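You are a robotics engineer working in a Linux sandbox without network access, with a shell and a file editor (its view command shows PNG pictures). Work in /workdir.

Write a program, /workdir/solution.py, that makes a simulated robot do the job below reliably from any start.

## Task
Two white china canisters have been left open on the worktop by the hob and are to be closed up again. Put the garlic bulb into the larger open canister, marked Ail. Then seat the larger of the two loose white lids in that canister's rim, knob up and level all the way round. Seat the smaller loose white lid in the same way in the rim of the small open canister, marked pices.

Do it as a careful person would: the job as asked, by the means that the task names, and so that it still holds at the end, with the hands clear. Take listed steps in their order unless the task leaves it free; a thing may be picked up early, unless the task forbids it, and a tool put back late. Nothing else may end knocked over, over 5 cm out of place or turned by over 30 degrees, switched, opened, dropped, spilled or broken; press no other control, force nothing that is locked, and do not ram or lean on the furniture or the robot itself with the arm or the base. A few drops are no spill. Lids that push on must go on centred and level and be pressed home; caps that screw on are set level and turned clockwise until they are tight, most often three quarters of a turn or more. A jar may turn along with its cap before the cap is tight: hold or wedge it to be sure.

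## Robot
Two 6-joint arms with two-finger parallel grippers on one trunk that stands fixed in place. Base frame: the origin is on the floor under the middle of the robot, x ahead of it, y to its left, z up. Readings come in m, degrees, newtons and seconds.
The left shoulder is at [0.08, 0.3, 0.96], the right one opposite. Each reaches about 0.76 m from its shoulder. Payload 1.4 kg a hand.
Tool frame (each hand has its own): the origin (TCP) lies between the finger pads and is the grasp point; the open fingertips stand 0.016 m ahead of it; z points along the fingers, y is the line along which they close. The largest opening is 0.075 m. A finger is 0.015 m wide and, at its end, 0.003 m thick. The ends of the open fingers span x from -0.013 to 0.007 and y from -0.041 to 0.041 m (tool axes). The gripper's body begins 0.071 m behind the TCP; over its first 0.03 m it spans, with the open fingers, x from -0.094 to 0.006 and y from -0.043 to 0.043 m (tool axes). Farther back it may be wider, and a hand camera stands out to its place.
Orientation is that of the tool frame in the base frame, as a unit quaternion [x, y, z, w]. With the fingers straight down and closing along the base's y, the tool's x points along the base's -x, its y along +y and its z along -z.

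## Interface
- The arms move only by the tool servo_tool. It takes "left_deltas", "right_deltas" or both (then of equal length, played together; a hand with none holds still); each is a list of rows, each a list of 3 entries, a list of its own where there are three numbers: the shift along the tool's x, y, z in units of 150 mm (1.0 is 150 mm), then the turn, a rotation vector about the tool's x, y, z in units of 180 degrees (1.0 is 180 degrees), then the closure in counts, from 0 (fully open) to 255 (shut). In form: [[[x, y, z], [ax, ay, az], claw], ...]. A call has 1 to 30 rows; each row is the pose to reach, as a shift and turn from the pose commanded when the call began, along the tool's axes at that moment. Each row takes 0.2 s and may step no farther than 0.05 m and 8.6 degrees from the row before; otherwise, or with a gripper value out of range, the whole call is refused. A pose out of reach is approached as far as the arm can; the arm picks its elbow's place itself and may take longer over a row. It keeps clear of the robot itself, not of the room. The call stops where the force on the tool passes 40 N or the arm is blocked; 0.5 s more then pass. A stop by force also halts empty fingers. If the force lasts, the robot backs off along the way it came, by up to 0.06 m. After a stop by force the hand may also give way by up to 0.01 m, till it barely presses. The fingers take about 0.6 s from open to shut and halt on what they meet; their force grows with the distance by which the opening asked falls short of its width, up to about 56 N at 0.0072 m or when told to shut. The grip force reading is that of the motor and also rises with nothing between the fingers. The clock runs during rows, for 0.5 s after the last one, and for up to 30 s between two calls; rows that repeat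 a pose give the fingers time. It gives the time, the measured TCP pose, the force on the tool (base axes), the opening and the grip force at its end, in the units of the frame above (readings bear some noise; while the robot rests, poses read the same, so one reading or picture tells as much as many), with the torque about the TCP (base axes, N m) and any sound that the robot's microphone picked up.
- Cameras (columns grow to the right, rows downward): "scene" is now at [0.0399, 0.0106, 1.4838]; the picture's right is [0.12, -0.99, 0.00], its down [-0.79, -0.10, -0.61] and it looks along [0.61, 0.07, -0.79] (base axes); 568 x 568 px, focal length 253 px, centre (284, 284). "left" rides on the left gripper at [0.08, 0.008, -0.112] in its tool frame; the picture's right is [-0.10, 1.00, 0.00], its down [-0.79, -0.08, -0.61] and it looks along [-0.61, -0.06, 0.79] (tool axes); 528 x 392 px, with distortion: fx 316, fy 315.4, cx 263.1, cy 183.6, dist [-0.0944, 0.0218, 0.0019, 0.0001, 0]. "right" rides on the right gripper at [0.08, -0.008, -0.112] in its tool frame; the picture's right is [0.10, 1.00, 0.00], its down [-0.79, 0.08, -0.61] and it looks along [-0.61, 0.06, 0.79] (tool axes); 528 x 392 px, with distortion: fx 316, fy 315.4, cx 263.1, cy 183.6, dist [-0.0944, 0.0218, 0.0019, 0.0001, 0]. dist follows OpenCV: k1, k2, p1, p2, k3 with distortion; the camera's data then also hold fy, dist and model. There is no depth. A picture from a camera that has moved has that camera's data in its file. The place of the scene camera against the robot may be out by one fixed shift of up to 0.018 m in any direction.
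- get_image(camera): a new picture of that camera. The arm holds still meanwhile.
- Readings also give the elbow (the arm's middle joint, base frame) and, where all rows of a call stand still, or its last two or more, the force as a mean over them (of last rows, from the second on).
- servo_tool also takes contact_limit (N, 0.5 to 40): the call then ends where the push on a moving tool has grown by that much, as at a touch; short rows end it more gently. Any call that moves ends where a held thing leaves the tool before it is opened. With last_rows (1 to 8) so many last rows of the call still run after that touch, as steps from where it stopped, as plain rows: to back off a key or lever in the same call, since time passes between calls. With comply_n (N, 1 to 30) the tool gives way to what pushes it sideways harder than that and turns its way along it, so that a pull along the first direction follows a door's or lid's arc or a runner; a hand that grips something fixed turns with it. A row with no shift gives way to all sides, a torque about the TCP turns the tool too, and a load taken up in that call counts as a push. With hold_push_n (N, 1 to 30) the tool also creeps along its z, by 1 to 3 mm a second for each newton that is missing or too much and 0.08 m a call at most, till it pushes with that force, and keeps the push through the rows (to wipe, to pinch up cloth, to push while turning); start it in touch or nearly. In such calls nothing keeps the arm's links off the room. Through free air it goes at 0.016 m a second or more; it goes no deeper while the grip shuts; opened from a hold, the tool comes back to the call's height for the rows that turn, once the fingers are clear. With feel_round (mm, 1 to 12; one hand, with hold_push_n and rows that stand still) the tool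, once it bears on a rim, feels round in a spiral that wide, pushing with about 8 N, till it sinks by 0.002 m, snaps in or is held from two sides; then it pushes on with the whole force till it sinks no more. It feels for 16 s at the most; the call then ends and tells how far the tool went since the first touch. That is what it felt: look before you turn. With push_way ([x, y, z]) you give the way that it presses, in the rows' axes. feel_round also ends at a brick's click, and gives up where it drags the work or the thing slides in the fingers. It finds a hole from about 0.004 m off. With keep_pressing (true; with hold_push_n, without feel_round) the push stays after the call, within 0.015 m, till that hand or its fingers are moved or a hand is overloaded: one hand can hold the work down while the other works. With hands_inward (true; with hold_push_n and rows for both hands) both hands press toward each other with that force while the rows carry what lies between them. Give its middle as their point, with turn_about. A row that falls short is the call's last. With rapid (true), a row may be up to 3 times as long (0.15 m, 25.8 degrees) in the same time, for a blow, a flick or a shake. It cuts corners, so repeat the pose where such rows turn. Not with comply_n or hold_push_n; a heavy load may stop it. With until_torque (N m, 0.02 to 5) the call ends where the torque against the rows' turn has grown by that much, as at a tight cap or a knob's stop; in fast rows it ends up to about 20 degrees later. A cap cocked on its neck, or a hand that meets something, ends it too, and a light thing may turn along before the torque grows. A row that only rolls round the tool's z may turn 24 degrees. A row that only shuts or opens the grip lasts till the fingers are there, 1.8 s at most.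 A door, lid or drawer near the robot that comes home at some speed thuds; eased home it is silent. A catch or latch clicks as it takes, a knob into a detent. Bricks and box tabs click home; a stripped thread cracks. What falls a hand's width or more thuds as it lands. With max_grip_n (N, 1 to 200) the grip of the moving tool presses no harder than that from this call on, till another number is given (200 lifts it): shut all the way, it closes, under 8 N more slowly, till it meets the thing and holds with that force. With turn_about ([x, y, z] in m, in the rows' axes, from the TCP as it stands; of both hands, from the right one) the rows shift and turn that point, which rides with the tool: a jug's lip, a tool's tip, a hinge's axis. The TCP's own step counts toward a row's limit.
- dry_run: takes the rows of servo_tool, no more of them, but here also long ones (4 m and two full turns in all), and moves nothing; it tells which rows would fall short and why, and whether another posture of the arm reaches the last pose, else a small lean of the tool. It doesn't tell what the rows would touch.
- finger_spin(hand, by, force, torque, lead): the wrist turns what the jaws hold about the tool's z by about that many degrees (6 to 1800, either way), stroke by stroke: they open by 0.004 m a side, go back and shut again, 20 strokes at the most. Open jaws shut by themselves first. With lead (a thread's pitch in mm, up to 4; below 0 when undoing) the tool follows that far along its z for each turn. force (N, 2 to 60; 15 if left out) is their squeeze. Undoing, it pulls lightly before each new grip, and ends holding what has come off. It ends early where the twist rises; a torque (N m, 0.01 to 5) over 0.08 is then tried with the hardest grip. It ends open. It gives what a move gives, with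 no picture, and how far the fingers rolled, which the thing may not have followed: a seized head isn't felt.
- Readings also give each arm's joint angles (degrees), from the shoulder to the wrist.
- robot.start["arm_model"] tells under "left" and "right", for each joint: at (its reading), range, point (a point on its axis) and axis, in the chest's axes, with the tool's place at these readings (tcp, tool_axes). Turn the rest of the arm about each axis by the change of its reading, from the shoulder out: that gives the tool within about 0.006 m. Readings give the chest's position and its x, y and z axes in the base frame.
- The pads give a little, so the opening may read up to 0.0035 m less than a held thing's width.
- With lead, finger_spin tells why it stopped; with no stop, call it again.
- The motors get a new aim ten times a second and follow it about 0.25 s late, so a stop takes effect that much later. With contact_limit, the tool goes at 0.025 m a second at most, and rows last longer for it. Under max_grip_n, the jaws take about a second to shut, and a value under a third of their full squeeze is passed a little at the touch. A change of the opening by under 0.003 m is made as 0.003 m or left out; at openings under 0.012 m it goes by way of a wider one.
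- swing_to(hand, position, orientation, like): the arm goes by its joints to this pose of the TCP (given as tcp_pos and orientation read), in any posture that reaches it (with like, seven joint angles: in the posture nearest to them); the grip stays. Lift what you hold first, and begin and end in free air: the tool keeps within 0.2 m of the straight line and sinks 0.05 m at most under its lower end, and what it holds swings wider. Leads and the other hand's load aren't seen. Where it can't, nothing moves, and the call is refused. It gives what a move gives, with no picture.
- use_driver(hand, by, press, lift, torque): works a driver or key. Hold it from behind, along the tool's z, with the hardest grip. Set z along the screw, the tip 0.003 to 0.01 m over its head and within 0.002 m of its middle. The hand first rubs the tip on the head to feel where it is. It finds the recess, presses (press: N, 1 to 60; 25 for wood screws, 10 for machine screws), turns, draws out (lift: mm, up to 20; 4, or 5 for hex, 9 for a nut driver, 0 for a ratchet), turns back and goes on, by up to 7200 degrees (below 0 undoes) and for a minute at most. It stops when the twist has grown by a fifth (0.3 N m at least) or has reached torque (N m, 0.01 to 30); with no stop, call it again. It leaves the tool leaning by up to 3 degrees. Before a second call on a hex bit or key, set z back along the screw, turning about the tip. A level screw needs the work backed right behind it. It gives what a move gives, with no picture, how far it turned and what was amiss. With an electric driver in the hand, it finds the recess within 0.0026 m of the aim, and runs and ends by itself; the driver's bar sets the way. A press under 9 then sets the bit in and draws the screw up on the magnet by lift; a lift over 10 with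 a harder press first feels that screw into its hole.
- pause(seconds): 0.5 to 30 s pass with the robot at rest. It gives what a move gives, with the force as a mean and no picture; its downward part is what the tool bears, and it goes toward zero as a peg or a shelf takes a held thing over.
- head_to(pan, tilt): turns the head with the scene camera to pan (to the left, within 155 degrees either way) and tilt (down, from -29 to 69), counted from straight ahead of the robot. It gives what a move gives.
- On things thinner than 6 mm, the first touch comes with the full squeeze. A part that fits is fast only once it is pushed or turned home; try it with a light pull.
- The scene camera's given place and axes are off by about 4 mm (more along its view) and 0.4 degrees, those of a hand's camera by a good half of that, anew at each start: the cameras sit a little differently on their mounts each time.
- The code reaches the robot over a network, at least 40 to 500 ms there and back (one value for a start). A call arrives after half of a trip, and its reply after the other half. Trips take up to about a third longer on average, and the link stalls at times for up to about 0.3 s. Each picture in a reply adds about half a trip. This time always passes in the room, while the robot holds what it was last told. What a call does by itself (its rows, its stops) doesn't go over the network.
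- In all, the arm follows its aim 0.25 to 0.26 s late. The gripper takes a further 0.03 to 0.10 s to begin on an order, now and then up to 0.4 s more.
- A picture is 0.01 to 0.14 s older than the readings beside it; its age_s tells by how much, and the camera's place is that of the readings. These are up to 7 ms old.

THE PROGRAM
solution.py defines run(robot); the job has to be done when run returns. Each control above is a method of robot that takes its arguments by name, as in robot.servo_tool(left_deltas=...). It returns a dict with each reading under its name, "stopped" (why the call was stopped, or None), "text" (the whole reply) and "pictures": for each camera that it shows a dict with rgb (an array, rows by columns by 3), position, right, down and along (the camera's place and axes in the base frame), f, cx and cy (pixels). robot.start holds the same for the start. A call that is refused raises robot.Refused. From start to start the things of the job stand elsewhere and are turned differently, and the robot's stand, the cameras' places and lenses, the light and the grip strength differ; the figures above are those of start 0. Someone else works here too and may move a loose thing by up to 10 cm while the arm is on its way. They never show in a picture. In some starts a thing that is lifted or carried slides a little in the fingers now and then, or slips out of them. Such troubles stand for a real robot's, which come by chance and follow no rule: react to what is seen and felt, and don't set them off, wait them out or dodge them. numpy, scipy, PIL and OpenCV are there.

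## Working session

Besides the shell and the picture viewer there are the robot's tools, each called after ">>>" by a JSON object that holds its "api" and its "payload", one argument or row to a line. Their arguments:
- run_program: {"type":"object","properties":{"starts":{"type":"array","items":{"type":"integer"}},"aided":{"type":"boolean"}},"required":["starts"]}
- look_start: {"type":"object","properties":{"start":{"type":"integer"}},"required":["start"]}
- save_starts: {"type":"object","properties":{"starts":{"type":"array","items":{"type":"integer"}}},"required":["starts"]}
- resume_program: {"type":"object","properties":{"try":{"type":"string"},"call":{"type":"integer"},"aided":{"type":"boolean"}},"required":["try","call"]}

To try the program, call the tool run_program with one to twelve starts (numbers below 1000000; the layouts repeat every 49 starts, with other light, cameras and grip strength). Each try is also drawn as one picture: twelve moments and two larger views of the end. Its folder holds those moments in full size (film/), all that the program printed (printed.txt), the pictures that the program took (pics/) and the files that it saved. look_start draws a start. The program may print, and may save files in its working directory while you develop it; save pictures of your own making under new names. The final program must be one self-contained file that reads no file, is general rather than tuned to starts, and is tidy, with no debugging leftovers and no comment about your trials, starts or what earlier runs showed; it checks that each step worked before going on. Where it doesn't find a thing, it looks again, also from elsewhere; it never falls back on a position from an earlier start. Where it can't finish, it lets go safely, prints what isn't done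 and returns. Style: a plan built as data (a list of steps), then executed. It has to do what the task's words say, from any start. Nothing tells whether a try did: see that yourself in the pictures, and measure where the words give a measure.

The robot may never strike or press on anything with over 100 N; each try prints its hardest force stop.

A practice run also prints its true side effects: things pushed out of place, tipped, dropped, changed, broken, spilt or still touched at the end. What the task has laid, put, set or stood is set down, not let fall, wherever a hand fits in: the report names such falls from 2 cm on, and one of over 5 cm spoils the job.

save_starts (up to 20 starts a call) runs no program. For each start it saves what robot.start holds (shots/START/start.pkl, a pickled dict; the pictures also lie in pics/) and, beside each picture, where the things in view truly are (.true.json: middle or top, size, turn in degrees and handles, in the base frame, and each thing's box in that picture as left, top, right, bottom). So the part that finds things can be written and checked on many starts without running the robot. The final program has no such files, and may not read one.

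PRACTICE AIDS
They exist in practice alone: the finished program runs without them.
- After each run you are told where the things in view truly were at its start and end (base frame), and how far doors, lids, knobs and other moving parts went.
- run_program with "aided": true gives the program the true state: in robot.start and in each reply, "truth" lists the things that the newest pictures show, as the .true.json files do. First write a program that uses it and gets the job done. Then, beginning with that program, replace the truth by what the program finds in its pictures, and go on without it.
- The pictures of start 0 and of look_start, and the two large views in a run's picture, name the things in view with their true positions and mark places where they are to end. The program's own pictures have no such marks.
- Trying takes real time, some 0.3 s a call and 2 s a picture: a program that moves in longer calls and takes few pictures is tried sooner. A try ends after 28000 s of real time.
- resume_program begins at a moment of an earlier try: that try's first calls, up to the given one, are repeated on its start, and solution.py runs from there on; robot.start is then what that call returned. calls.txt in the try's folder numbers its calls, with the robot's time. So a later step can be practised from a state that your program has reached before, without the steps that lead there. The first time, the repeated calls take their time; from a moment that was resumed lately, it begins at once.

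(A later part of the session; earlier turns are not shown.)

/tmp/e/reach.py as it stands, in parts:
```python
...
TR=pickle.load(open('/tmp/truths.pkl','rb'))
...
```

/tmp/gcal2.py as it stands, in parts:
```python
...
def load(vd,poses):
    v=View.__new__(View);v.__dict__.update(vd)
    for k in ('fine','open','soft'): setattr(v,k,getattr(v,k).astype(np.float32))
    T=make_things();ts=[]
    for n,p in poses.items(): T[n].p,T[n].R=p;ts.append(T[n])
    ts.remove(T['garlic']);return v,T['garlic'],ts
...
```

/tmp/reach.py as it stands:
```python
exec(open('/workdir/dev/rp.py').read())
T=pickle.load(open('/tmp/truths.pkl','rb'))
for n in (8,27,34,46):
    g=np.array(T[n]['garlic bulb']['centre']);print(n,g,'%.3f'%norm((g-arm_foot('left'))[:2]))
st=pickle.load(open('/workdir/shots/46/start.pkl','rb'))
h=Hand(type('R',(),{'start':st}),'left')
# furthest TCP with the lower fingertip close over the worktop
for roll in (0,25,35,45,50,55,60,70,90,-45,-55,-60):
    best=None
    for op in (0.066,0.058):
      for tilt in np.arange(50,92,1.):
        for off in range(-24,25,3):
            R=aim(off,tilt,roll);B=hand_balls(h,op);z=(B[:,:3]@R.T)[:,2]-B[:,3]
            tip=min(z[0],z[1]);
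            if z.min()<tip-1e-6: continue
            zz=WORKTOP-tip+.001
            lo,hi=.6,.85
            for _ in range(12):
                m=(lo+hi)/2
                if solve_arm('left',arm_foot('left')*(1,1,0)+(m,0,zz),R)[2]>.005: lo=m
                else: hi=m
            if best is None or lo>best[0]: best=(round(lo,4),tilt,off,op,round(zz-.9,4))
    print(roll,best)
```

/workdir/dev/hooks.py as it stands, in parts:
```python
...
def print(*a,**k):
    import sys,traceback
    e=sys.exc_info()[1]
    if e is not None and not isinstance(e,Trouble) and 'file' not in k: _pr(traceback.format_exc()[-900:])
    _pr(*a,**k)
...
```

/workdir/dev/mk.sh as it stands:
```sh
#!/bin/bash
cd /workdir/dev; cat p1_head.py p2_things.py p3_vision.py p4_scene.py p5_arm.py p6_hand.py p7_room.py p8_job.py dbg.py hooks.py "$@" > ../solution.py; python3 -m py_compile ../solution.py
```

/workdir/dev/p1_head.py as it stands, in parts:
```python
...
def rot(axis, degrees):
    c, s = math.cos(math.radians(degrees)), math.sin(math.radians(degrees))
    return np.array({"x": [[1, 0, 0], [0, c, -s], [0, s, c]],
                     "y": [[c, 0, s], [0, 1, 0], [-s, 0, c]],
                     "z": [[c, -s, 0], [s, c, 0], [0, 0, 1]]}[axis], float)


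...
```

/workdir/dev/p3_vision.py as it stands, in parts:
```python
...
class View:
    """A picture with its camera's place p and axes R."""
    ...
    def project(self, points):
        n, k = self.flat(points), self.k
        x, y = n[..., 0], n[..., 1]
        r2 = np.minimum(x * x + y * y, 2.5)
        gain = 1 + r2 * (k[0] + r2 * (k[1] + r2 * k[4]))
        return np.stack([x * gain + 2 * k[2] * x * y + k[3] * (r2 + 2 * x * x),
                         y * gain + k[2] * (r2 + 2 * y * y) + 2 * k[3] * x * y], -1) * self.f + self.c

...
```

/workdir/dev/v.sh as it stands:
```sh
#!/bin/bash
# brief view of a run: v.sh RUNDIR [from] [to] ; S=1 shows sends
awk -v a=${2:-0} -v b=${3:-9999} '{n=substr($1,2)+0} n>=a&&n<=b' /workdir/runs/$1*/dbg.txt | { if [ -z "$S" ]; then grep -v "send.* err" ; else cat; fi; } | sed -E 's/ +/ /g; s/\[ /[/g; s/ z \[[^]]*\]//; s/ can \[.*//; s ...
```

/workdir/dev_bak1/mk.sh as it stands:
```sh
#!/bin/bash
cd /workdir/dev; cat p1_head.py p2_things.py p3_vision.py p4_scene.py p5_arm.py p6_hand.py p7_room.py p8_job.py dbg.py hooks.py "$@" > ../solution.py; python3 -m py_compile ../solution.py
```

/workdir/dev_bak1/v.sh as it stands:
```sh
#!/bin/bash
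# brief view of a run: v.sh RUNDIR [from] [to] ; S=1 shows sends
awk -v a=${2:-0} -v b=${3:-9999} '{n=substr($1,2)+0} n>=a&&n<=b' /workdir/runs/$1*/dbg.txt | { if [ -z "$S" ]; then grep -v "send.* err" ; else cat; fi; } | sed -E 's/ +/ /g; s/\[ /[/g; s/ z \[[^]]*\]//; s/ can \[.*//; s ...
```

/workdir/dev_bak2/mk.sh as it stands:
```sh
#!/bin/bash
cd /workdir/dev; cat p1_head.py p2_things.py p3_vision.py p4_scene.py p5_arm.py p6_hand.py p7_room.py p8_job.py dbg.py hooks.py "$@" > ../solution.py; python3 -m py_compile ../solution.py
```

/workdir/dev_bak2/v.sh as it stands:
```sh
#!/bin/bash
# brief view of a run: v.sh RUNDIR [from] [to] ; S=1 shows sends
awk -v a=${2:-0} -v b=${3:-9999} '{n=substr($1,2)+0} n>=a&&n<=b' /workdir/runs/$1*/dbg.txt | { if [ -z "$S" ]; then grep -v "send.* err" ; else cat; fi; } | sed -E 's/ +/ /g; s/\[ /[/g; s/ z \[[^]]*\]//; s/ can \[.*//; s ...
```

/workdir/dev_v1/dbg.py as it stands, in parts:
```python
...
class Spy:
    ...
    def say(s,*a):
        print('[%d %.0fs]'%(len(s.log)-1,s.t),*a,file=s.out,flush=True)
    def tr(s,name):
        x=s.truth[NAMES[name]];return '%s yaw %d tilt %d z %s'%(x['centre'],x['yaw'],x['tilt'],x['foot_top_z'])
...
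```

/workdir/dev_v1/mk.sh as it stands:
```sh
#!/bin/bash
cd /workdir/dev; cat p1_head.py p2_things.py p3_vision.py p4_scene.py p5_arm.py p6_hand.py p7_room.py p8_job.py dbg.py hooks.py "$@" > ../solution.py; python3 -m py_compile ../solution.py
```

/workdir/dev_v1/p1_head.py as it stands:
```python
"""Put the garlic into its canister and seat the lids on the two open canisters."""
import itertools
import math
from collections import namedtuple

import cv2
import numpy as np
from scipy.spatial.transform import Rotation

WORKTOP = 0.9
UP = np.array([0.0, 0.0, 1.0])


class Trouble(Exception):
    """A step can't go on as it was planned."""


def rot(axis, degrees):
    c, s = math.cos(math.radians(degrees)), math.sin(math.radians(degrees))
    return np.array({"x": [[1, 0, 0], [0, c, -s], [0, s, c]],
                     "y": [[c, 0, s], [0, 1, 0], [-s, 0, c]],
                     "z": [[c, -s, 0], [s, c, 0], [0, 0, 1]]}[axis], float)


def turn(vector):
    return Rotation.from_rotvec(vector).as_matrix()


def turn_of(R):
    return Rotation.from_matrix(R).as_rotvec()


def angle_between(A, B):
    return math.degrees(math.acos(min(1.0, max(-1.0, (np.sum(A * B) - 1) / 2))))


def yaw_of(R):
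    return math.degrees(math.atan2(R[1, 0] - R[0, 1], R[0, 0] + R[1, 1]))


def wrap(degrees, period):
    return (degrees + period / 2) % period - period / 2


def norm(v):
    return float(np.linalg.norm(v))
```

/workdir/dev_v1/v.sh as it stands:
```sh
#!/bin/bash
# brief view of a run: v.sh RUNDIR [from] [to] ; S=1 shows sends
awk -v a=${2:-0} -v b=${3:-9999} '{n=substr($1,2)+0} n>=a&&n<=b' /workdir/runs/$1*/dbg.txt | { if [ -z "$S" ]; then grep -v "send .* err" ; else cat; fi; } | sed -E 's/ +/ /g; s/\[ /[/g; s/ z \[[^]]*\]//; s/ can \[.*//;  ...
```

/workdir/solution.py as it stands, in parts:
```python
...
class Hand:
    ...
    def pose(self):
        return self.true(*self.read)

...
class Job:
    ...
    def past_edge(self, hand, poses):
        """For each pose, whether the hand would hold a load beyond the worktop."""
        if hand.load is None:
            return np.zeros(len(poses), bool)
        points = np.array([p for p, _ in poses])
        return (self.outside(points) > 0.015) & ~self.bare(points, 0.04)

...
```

View /workdir/runs/040_start986/film.png

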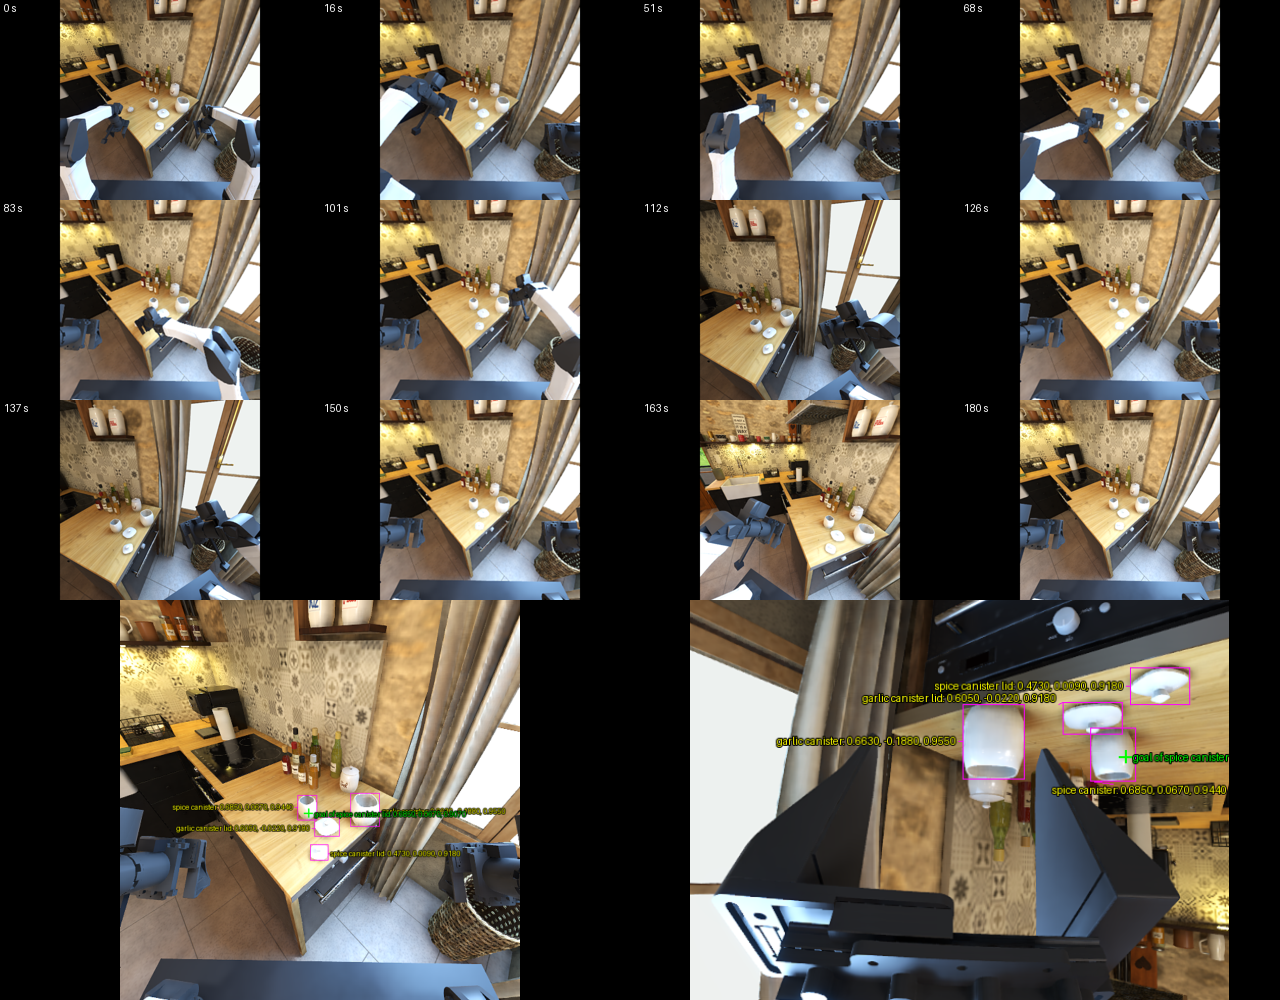

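```bash
cd /workdir; cat runs/040_start986/calls.txt | head -62 | awk '{printf "%s:%s:%s ",$1,$2,substr($4,1,3)}'; echo; ls runs/040_start986; python3 - <<'E'
import json,glob
for f in sorted(glob.glob('/workdir/runs/040_start986/pics/*.json'))[3:26]:
    d=json.load(open(f));print(f.split('/')[-1],[round(x,3) for x in d['position']])
E
```

```text
1:3.9:ser 2:7.6:ser 3:7.7:get 4:16.0:ser 5:16.1:get 6:20.9:ser 7:24.1:ser 8:24.1:get 9:29.1:ser 10:44.5:ser 11:44.6:get 12:48.0:ser 13:48.0:get 14:51.3:ser 15:51.3:get 16:54.5:ser 17:56.5:ser 18:56.6:get 19:59.2:ser 20:59.3:get 21:62.4:ser 22:63.6:ser 23:63.6:get 24:65.3:ser 25:66.3:ser 26:67.3:ser 27:68.4:ser 28:71.0:ser 29:74.6:ser 30:74.6:get 31:82.6:ser 32:82.7:get 33:85.6:ser 34:85.7:get 35:87.8:ser 36:87.8:get 37:89.8:ser 38:89.9:get 39:92.8:ser 40:94.9:ser 41:95.0:get 42:99.8:ser 43:101.3:ser 44:102.8:ser 45:105.4:ser 46:109.6:ser 47:109.6:get 48:112.0:hea 49:112.0:get 50:114.4:hea 51:114.4:get 52:116.6:hea 53:116.7:get 54:120.6:ser 55:121.5:ser 56:121.6:get 57:125.8:ser 58:129.6:ser 59:129.7:get 60:134.2:ser 61:134.8:get 62:137.1:hea 
calls.txt
film
film.png
pics
printed.txt
solution.py
004_scene.json [0.054, 0.001, 1.504]
007_left.json [0.268, 0.243, 1.189]
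011_right.json [0.285, -0.243, 1.189]
015_left.json [0.423, 0.283, 0.951]
017_left.json [0.475, 0.282, 0.953]
020_left.json [0.499, 0.281, 0.919]
024_left.json [0.495, 0.282, 0.96]
026_left.json [0.357, 0.222, 0.964]
030_left.json [0.358, 0.221, 0.931]
039_scene.json [0.054, 0.001, 1.504]
042_right.json [0.353, 0.005, 0.957]
044_right.json [0.386, 0.049, 0.96]
047_right.json [0.402, 0.068, 0.926]
049_right.json [0.41, 0.073, 0.925]
053_right.json [0.407, 0.069, 0.959]
061_scene.json [0.054, 0.001, 1.504]
063_scene.json [0.051, -0.043, 1.519]
065_scene.json [0.05, 0.046, 1.519]
067_scene.json [0.054, 0.002, 1.504]
070_left.json [0.278, 0.24, 1.186]
074_right.json [0.28, -0.238, 1.19]
077_scene.json [0.054, 0.002, 1.504]
079_scene.json [0.051, -0.043, 1.518]
```

```bash
cd /workdir/dev; cp ../solution.py /workdir/dev_bak2/solution_final_039.py; cat > x5.py <<'E'

class Done(BaseException): pass
_cm=Job.check_move
def cm(j,h,s):
    held=h.load
    try: _cm(j,h,s)
    except Trouble:
        G.say('SLIP at tcp',h.pose[0]*1000,'last pose truth',G.tr(held.name) if held else '');raise Done()
    if held is not None: G.say('CARRY',h.side,h.pose[0]*1000,'op %.1f'%(h.opening*1000),'past edge',j.past_edge(h,[h.pose]))
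Job.check_move=cm
_fr=find_route
def find_route(h,goal,things,pe,*a):
    path=_fr(h,goal,things,pe,*a)
    if h.load is not None: G.say('ROUTE',' '.join('%.0f,%.0f,%.0f%s'%(*(1000*p),'!'*int(e)) for (p,_),e in zip(path,pe(h,path))))
    return path
_run2=run
def run(robot):
    try: _run2(robot)
    except Done: pass
E
./mk.sh x5.py
```

```text
(no output)
```

>>> {"api": "run_program", "payload": {
  "starts": [986],
  "aided": true
}}

```text
start 986: the program ran to its end; ended at 229 s after 103 calls; force stops 0; side effects: spice canister lid was dropped, not set down; picture: runs/041_start986/film.png
truly, at the start (base frame, m): garlic bulb middle [0.636, 0.27, 0.926], turned -131.0 degrees; garlic canister middle [0.663, -0.188, 0.955], turned 11.0 degrees; garlic canister lid middle [0.605, -0.022, 0.918], turned -57.0 degrees; spice canister lid middle [0.473, 0.009, 0.918], turned -96.0 degrees; spice canister middle [0.685, 0.067, 0.944], turned 50.0 degrees; dishwasher program dial middle [0.53, -0.102, 0.777], turned to 0.0 degrees (shut 0.0, open 240.0); dishwasher power button middle [0.494, -0.053, 0.771], slid to -0.0 (shut 0.0, open 0.002)
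truly, at the end (base frame, m): garlic canister middle [0.663, -0.188, 0.955], turned 11.0 degrees; garlic canister lid middle [0.663, -0.188, 1.022], turned -82.0 degrees; spice canister lid middle [0.566, 0.075, 0.918], turned -55.0 degrees; spice canister middle [0.685, 0.067, 0.944], turned 50.0 degrees; dishwasher power button middle [0.494, -0.053, 0.771], slid to -0.0 (shut 0.0, open 0.002); dishwasher program dial middle [0.53, -0.102, 0.777], turned to 0.0 degrees (shut 0.0, open 240.0); bottle of apple juice middle [0.895, 0.045, 1.0], turned -164.0 degrees; bottle of walnut oil middle [0.94, 0.107, 0.985], turned -110.0 degrees; salt canister lid middle [0.897, -0.148, 1.022], turned -135.0 degrees; salt canister middle [0.897, -0.148, 0.955], turned -135.0 degrees
truly, parts that move: dishwasher program dial turns from 0 (shut) to 240 (open) degrees: 0 at the start, 0 to 0 on the way, 0 at the end; dishwasher power button slides from 0 (shut) to 2 (open) mm: -0 at the start, -0 to -0 on the way, -0 at the end; dishwasher start button slides from 0 (shut) to 2 (open) mm: -0 at the start, -0 to -0 on the way, -0 at the end
seat the large lid on the large canister: the right hand doesn't see the large lid where it was
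```

```bash
cd /workdir; S=1 W=420 dev/v.sh 041_start986 29 60 | grep -v miss
```

```text
[29 66s] send left 2 err spare 215 q4 -3 F [0.1 -0.5 -0.4] op 74.4 
[30 68s] send left 10 err spare 224 q4 9 F [3.8 -1.3 0.4] op 74.4 
[31 72s] send left 15 err spare 128 q4 79 F [-0.6 -0.4 -2.7] op 74.4 
[32 72s] survey lc(655,-184,10)0.00 sc(676,72,50)0.00 ll(596,-18,32)0.00 sl(465,14,83)0.00 gg(481,180,-13)0.00 sc(886,-143,0)0.00
[32 72s] PLAN garlic cost 1.4 right grip 2/0 way [48.8 53. ] off bearing 0 off axis -28 None
[33 80s] send right 25 err spare 93 q4 14 F [-1.8 -2.7 -0.3] op 75.0 
[34 80s] look right sc:0.69/0.48 sl:0.97/0.08 gg:0.75/1.00 shift [-10.9 -1.8 -0.8] tilt 53 s93 
[35 83s] send right 8 err spare 42 q4 24 F [-5. -6.8 -1.4] op 75.0 
[36 83s] look right sc?:0.39/0.22 gg:0.76/1.00 shift [-10.4 -2.2 -1.5] tilt 53 s43 
[37 85s] send right 7 err spare 33 q4 21 F [-4.3 -5.6 -1. ] op 75.0 
[38 85s] look right gg:0.73/1.00 shift [-10.7 -2.6 -1.2] tilt 53 s34 
[39 86s] send right 2 err spare 29 q4 23 F [-5.9 -7.3 -1.2] op 75.0 
[40 86s] look right gg:0.79/1.00 shift [-10.8 -2.7 -0.9] tilt 53 s30 
[41 89s] send right 5 err spare 29 q4 23 F [-1.7 -2.6 0.7] op 56.8 {'max_grip_n': 14}
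[42 91s] send right 8 err spare 19 q4 32 F [0.1 0.1 -3.6] op 56.8 
[42 91s] CARRY right [477.8 177.4 955.1] op 56.8 past edge [False]
[43 91s] PUT [11.1 56. ] tilt now 52
[43 91s] ROUTE 489,171,952 494,163,955 500,151,959 509,133,966 518,111,974 528,86,983 537,56,993 544,25,1003 549,-8,1013 552,-41,1024 552,-73,1033 549,-104,1042! 545,-131,1050! 540,-156,1057! 535,-176,1063! 530,-192,1067! 526,-204,1070! 523,-210,1072! 522,-213,1073!
[44 96s] send right 20 err spare 44 q4 60 F [2.6 1.3 0. ] op 56.8 
[44 96s] CARRY right [513.6 -211.6 1070.3] op 56.8 past edge [False]
[45 96s] look right lc:0.87/0.44 sc:0.86/1.00 ll:0.97/1.00 sc:0.97/0.13 shift [-15.8 0.7 4. ] tilt 39 s45 LOAD 0.54 0.72 grip [1.7 0. 3. ] lean 14.1 yaw -50 TRUE [0.514, -0.212, 1.079] yaw 178 tilt 14
[45 96s] PUT [11.1 56. ] tilt now 39
[45 96s] ROUTE 524,-213,1068 542,-210,1068 567,-205,1069 596,-201,1069 623,-197,1068 645,-193,1066 658,-191,1065 663,-191,1064
[47 107s] send right 36 err spare 5 q4 48 F [-5. -0.6 -2.4] op 56.8 
[47 107s] CARRY right [653.6 -182.3 1070.8] op 56.8 past edge [False]
[48 107s] look right lc:0.67/0.28 sc:0.85/0.24 shift [-15.1 0. 5.8] tilt 55 s5 LOAD 0.57 0.72 grip [1.7 0. 3. ] lean 2.2 yaw -51 TRUE [0.657, -0.191, 1.074] yaw 178 tilt 3
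[48 107s] PUT [11.1 56. ] tilt now 55
[49 114s] send right 27 err spare 21 q4 36 F [7. 0.9 2.4] op 56.8 
[49 114s] CARRY right [652.8 -183.9 1042.5] op 56.8 past edge [False]
[50 114s] look right lc:0.91/0.27 shift [-14.4 -0.3 5.8] tilt 55 s20 LOAD 0.63 0.72 grip [1.7 0. 3. ] lean 2.0 yaw -51 TRUE [0.658, -0.19, 1.045] yaw 177 tilt 3
[51 116s] send right 8 err spare 33 q4 29 F [6.4 2.1 1.7] op 56.8 
[51 116s] CARRY right [650.9 -183.1 1023.1] op 56.8 past edge [False]
[52 118s] send right 3 err spare 33 q4 29 F [2. 1. 1.4] op 64.0 
[53 122s] send right 6 err spare 33 q4 29 F [-2.1 -1.1 -1.4] op 18.8 
[54 126s] send right 13 err spare 15 q4 42 F [3. 2. -0.5] op 18.8 
[55 132s] send right 27 err spare 134 q4 77 F [1.5 1.4 2.3] op 74.8 
[56 132s] survey lc(654,-183,10)0.00 sc(676,71,50)0.00 ll(596,-18,33)0.00 sl(465,14,84)0.00 sc(886,-143,0)0.00
[57 132s] survey lc(654,-183,10)0.00 sc(676,71,50)0.00 ll(596,-18,33)0.00 sl(465,14,84)0.00 sc(886,-143,0)0.00
[57 132s] PLAN large lid cost 1.1 right grip 2/0 way [33.8 56. ] off bearing 6 off axis 1 None
[58 138s] send right 20 err spare 128 q4 5 F [-2. -1.6 0.6] op 74.8 
[59 138s] look right lc:0.79/0.19 sc:0.90/0.75 ll?:0.06/0.72 sl:0.94/0.44 sc:0.81/0.29 shift [-16. -2.2 4.1] tilt 58 s127 
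[59 138s] TROUBLE the right hand doesn't see the large lid where it was
[60 140s] send right 3 err spare 128 q4 5 F [-1.4 -1.4 1. ] op 74.8 
```

```bash
cd /workdir; grep -n "wood" dev/p3_vision.py dev/p4_scene.py | cut -c1-170; cd /tmp/e && cat > wood.py <<'E'
from reach import *
import json,glob
from PIL import Image
def frame(n):
    d=TR[n]['dishwasher program dial']['centre'];a=0 if (d[0],d[1]) in((.353,-.097),(.503,-.047)) else 45
    return np.array([d[0],d[1],0]),rot('z',a)
if __name__=='__main__':
  out=[]
  for run,n in (('040_start986',6),('039_start230',34),('040_start992',12),('039_start204',8)):
    f=f'/workdir/runs/{run}/pics/004_scene';d=json.load(open(f+'.json'));d['rgb']=np.array(Image.open(f+'.png').convert('RGB'));v=View(d)
    im=d['rgb'].copy();im[v.wood>.5]=im[v.wood>.5]*.5+(0,110,0)
    o,R=frame(n);P=np.array([(.5,.3,.9),(-.0,.3,.9),(-.0,-.38,.9)])@R.T+o
    cv2.polylines(im,[np.round(v.project(P)).astype(np.int32)],False,(255,0,0),1)
    c=v.project(np.array([.6,0,.9])).astype(int);out.append(cv2.resize(im[c[1]-110:c[1]+110,c[0]-150:c[0]+150],None,fx=2,fy=2))
  cv2.imwrite('/tmp/m4.png',np.vstack([np.hstack(out[:2]),np.hstack(out[2:])])[...,::-1])
E
python3 wood.py
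```

```text
dev/p3_vision.py:29:        self.wood = ((red > 90) & (blue < 0.8 * red) & (green > 0.55 * red) & (green < 1.03 * red)).astype(np.float32)
dev/p4_scene.py:42:    footing = np.mean(sample(view.wood, rim[low] + 3.5 * normals[low]))
```

View /tmp/m4.png

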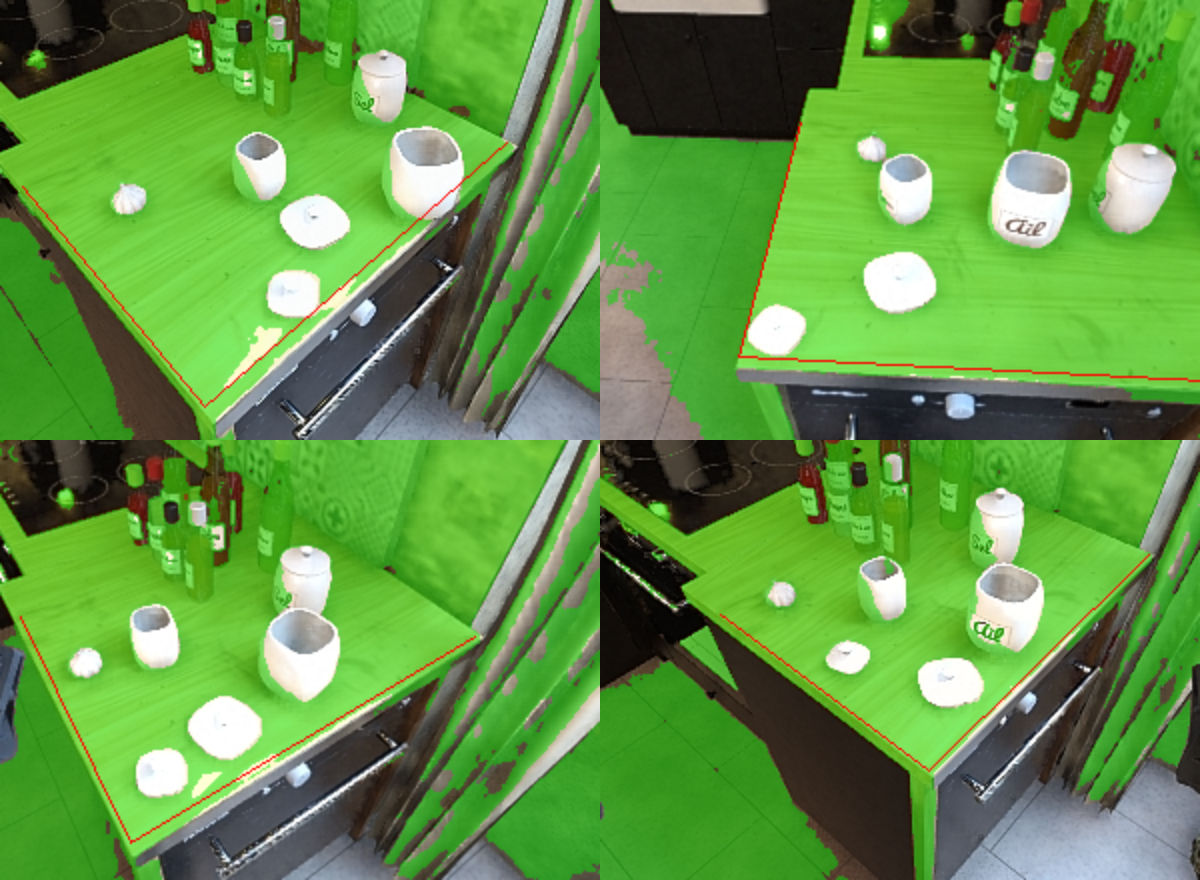

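```bash
cd /workdir/dev; ls -la; wc -l p*.py; cat mk.sh final.sh; diff -q p1_head.py ../dev_bak2/p1_head.py; for f in p*.py; do diff -q $f ../dev_bak2/$f; done
```

```text
total 216
drwxr-xr-x  2 agent agent  4096 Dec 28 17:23 .
drwxr-xr-x 11 agent agent  4096 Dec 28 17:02 ..
-rw-r--r--  1 agent agent  7781 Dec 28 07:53 bundle.py
-rw-r--r--  1 agent agent  1585 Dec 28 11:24 cal1.py
-rw-r--r--  1 agent agent  3582 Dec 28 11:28 cal2.py
-rw-r--r--  1 agent agent  1620 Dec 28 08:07 dbg.py
-rw-r--r--  1 agent agent  1171 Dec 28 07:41 e1.py
-rw-r--r--  1 agent agent  1347 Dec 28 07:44 e2.py
-rw-r--r--  1 agent agent   944 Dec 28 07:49 e3.py
-rw-r--r--  1 agent agent  1598 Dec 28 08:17 e4.py
-rw-r--r--  1 agent agent  1045 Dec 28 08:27 e5.py
-rw-r--r--  1 agent agent  4920 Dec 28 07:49 explib.py
-rw-r--r--  1 agent agent  7140 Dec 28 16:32 fake.py
-rwxr-xr-x  1 agent agent   233 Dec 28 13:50 final.sh
-rw-r--r--  1 agent agent  3029 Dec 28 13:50 hooks.py
-rw-r--r--  1 agent agent  2471 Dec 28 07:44 kin.py
-rwxr-xr-x  1 agent agent   200 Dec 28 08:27 mk.sh
-rw-r--r--  1 agent agent   699 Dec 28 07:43 mont.py
-rw-r--r--  1 agent agent  1561 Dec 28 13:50 p1_head.py
-rw-r--r--  1 agent agent  4016 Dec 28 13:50 p2_things.py
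-rw-r--r--  1 agent agent 13948 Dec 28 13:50 p3_vision.py
-rw-r--r--  1 agent agent  4774 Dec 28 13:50 p4_scene.py
-rw-r--r--  1 agent agent  2680 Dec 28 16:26 p5_arm.py
-rw-r--r--  1 agent agent 10296 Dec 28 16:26 p6_hand.py
-rw-r--r--  1 agent agent  7424 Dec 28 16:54 p7_room.py
-rw-r--r--  1 agent agent 30711 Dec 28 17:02 p8_job.py
-rwxr-xr-x  1 agent agent   734 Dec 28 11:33 r.sh
-rw-r--r--  1 agent agent   532 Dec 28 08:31 rp.py
-rwxr-xr-x  1 agent agent   283 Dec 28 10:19 t.sh
-rwxr-xr-x  1 agent agent   338 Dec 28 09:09 v.sh
-rw-r--r--  1 agent agent  2546 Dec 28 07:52 vis0.py
-rw-r--r--  1 agent agent   956 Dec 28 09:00 x1.py
-rw-r--r--  1 agent agent   349 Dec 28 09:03 x2.py
-rw-r--r--  1 agent agent   754 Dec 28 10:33 x3.py
-rw-r--r--  1 agent agent   976 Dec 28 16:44 x4.py
-rw-r--r--  1 agent agent   675 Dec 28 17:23 x5.py
-rw-r--r--  1 agent agent  3640 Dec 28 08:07 xl.py
   58 p1_head.py
   96 p2_things.py
  265 p3_vision.py
   88 p4_scene.py
   65 p5_arm.py
  199 p6_hand.py
  145 p7_room.py
  604 p8_job.py
 1520 total
#!/bin/bash
cd /workdir/dev; cat p1_head.py p2_things.py p3_vision.py p4_scene.py p5_arm.py p6_hand.py p7_room.py p8_job.py dbg.py hooks.py "$@" > ../solution.py; python3 -m py_compile ../solution.py
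#!/bin/bash
cd /workdir/dev; cat p1_head.py p2_things.py p3_vision.py p4_scene.py p5_arm.py p6_hand.py p7_room.py p8_job.py > ../solution.py; python3 -m py_compile ../solution.py; awk 'length>120{print FNR": "length}' ../solution.py
```

```bash
cd /workdir/dev; grep -n "^def \|^class \|^    def " p*.py
```

```text
p1_head.py:20:class Trouble(Exception):
p1_head.py:24:class DeadEnd(Trouble):
p1_head.py:28:def rot(axis, degrees):
p1_head.py:35:def turn(vector):
p1_head.py:39:def turn_of(R):
p1_head.py:43:def angle_between(A, B):
p1_head.py:47:def yaw_of(R):
p1_head.py:51:def wrap(degrees, period):
p1_head.py:55:def norm(v):
p2_things.py:3:def lathe(profile, corners, power=3.0):
p2_things.py:15:def lid_parts(radius, foot=0.0, power=3.0):
p2_things.py:21:def barrel(radius, height, power=3.0):
p2_things.py:26:class Thing:
p2_things.py:29:    def __init__(self, name, kind, radius, height, parts, mouth=None, plug=None, square=True, handled=True):
p2_things.py:36:    def stand(self, x, y, yaw=0.0):
p2_things.py:39:    def at(self, height):
p2_things.py:42:    def bodies(self, eye):
p2_things.py:47:    def blocks(self):
p2_things.py:52:    def close_with(self, lid):
p2_things.py:57:    def raised(self):
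p2_things.py:61:    def yaw(self):
p2_things.py:65:    def lean(self):
p2_things.py:69:def poses_of(movers):
p2_things.py:73:def restore(movers, poses):
p2_things.py:78:def make_things():
p2_things.py:79:    def canister(name, radius, height):
p2_things.py:83:    def lid(name, radius):
p3_vision.py:3:def sample(image, uv):
p3_vision.py:12:class View:
p3_vision.py:15:    def __init__(self, picture):
p3_vision.py:33:    def cover(self, polygons, margin):
p3_vision.py:41:    def flat(self, points):
p3_vision.py:45:    def project(self, points):
p3_vision.py:53:    def faces(self, thing):
p3_vision.py:57:    def lines_up(self, thing, canister):
p3_vision.py:62:    def slopes(self, points, normals):
p3_vision.py:68:def contour(view, corners, spacing):
p3_vision.py:83:def within(polygon, uv, margin):
p3_vision.py:89:def outlines(view, things, others, spacing, masked=True, faint=False):
p3_vision.py:124:def off_white(step):
p3_vision.py:129:def seek_edges(image, uv, normals, reach, measure=off_white, faint=4.0, strong=22.0):
p3_vision.py:143:def leeway(shift, lift, lean, spin):
p3_vision.py:148:def standing_leeway(thing):
p3_vision.py:155:def rate_outlines(view, things, others, spacing):
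p3_vision.py:169:def fit_outlines(view, free, others=(), camera=None, reaches=(9, 7, 5, 4, 3, 2.5, 2.5), spacing=4):
p3_vision.py:207:def fit_best(view, starts, free, others=(), camera=None):
p3_vision.py:219:def pixel_shifts(across, down):
p3_vision.py:223:def rate_shifts(view, things, others, shifts):
p3_vision.py:236:def camera_starts(view, things, doubt):
p3_vision.py:255:def thing_starts(view, thing, others, poses, shifts):
p4_scene.py:3:def likely_places(view, thing, count):
p4_scene.py:35:def appraise(view, thing):
p4_scene.py:46:def fit_from_head(view, thing, others, place):
p4_scene.py:58:def still_there(view, thing, others):
p4_scene.py:67:def find_standing(view, wanted, known, least=0.5):
p5_arm.py:9:def arm_foot(side):
p5_arm.py:13:def bearing(side, point):
p5_arm.py:18:def aim(heading, tilt, roll=0.0):
p5_arm.py:23:def home_pose(side):
p5_arm.py:28:def lookout_pose(side):
p5_arm.py:33:def solve_arm(side, p, R):
p5_arm.py:55:def arm_pose(side, q):
p6_hand.py:12:def straight(first, last, step, degrees):
p6_hand.py:19:def closure_for(opening):
p6_hand.py:23:class Hand:
p6_hand.py:26:    def __init__(self, robot, side):
p6_hand.py:37:    def note(self, reply):
p6_hand.py:42:    def true(self, p, R):
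p6_hand.py:45:    def as_read(self, p, R):
p6_hand.py:49:    def pose(self):
p6_hand.py:53:    def parked(self):
p6_hand.py:56:    def spare(self, p, R):
p6_hand.py:62:    def is_at(self, p, flat, high):
p6_hand.py:67:    def doubt(self):
p6_hand.py:74:    def send(self, poses, **options):
p6_hand.py:91:    def halt(self, reply):
p6_hand.py:96:    def paced(self, path):
p6_hand.py:103:    def follow(self, path, learning=0.0):
p6_hand.py:119:    def nudge(self, p, R, learning=0.4):
p6_hand.py:125:    def set_opening(self, opening, rows=3, **options):
p6_hand.py:129:    def fingers(self):
p6_hand.py:132:    def find_mount(self, view):
p6_hand.py:154:    def picture(self):
p6_hand.py:168:    def learn(self, view):
p6_hand.py:176:    def carry_along(self):
p6_hand.py:181:    def take(self, thing):
p6_hand.py:187:    def load_leeway(self):
p6_hand.py:195:    def bringing(self, place, R, spot=(0.0, 0.0, 0.0)):
p7_room.py:9:def hand_balls(hand, opening):
p7_room.py:21:def laden_balls(hand):
p7_room.py:32:def room(poses, balls, things):
p7_room.py:50:def strain(hand, p, R):
p7_room.py:58:def within_reach(hand, p, R):
p7_room.py:65:def joint_path(side, *poses, step=0.04):
p7_room.py:77:def find_route(hand, goal, things, past_edge, margin=0.035):
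p7_room.py:81:    def gaps(orders):
p7_room.py:104:def short_of(p, R):
p7_room.py:109:def ways(hand, point, things, grip):
p7_room.py:129:def misfit(lean, twist):
p7_room.py:135:def best_pair(thing, takes, puts, spin, level=False):
p8_job.py:23:def grips_for(hand, thing):
p8_job.py:30:class Job:
p8_job.py:31:    def __init__(self, robot):
p8_job.py:41:    def standing(self, *but):
p8_job.py:47:    def survey(self, view=None, least=0.5):
p8_job.py:61:    def other_views(self):
p8_job.py:71:    def look_out(self, hand):
p8_job.py:77:    def find(self, *needed):
p8_job.py:88:    def find_load(self, hand, view):
p8_job.py:105:    def look(self, hand, least=50):
p8_job.py:118:    def fit_view(self, hand, doubt):
p8_job.py:136:    def share_errors(self):
p8_job.py:144:    def find_on_top(self, lid):
p8_job.py:157:    def find_nearby(self, thing):
p8_job.py:164:    def see(self, hand, thing):
p8_job.py:178:    def check_move(self, hand, stopped):
p8_job.py:187:    def travel(self, hand, p, R):
p8_job.py:195:    def settle(self, hand, p, R, flat=0.002, high=0.004, tries=3):
p8_job.py:202:    def press(self, hand, p, R):
p8_job.py:206:    def home_in(self, hand, thing, goal, R, flat, high):
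p8_job.py:217:    def back_off(self, hand, lift=0.04, back=0.02):
p8_job.py:225:    def raise_hands(self):
p8_job.py:233:    def park(self, hand):
p8_job.py:239:    def come_near(self, hand, thing, point, heading, tilt, roll=0):
p8_job.py:258:    def takes(self, hand, thing, grip, point=None):
p8_job.py:263:    def puts(self, hand, thing, grip, canister):
p8_job.py:267:    def outside(self, points):
p8_job.py:273:    def bare(self, points, radii):
p8_job.py:278:    def past_edge(self, hand, poses):
p8_job.py:285:    def free_spots(self, thing, clear_of=()):
p8_job.py:303:    def plan_carry(self, thing, canister, spots, direct=True):
p8_job.py:328:    def plan_fetch(self, thing, canister):
p8_job.py:347:    def way_to_put(self, hand, options, yaw=0.0, level=False):
p8_job.py:362:    def pick(self, plan):
p8_job.py:401:    def release(self, hand):
p8_job.py:410:    def let_go(self, hand, opening):
p8_job.py:416:    def set_down(self, hand, spot, yaw):
p8_job.py:430:    def put_back(self, hand):
p8_job.py:440:    def regroup(self):
p8_job.py:449:    def locate(self, thing, canister):
p8_job.py:463:    def fetch(self, thing, canister):
p8_job.py:484:    def drop_in(self, thing, canister):
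p8_job.py:515:    def lay_on(self, hand, lid, canister):
p8_job.py:544:    def seat(self, lid, canister):
p8_job.py:561:    def work_through(self, step):
p8_job.py:578:    def finish(self):
p8_job.py:597:def run(robot):
```

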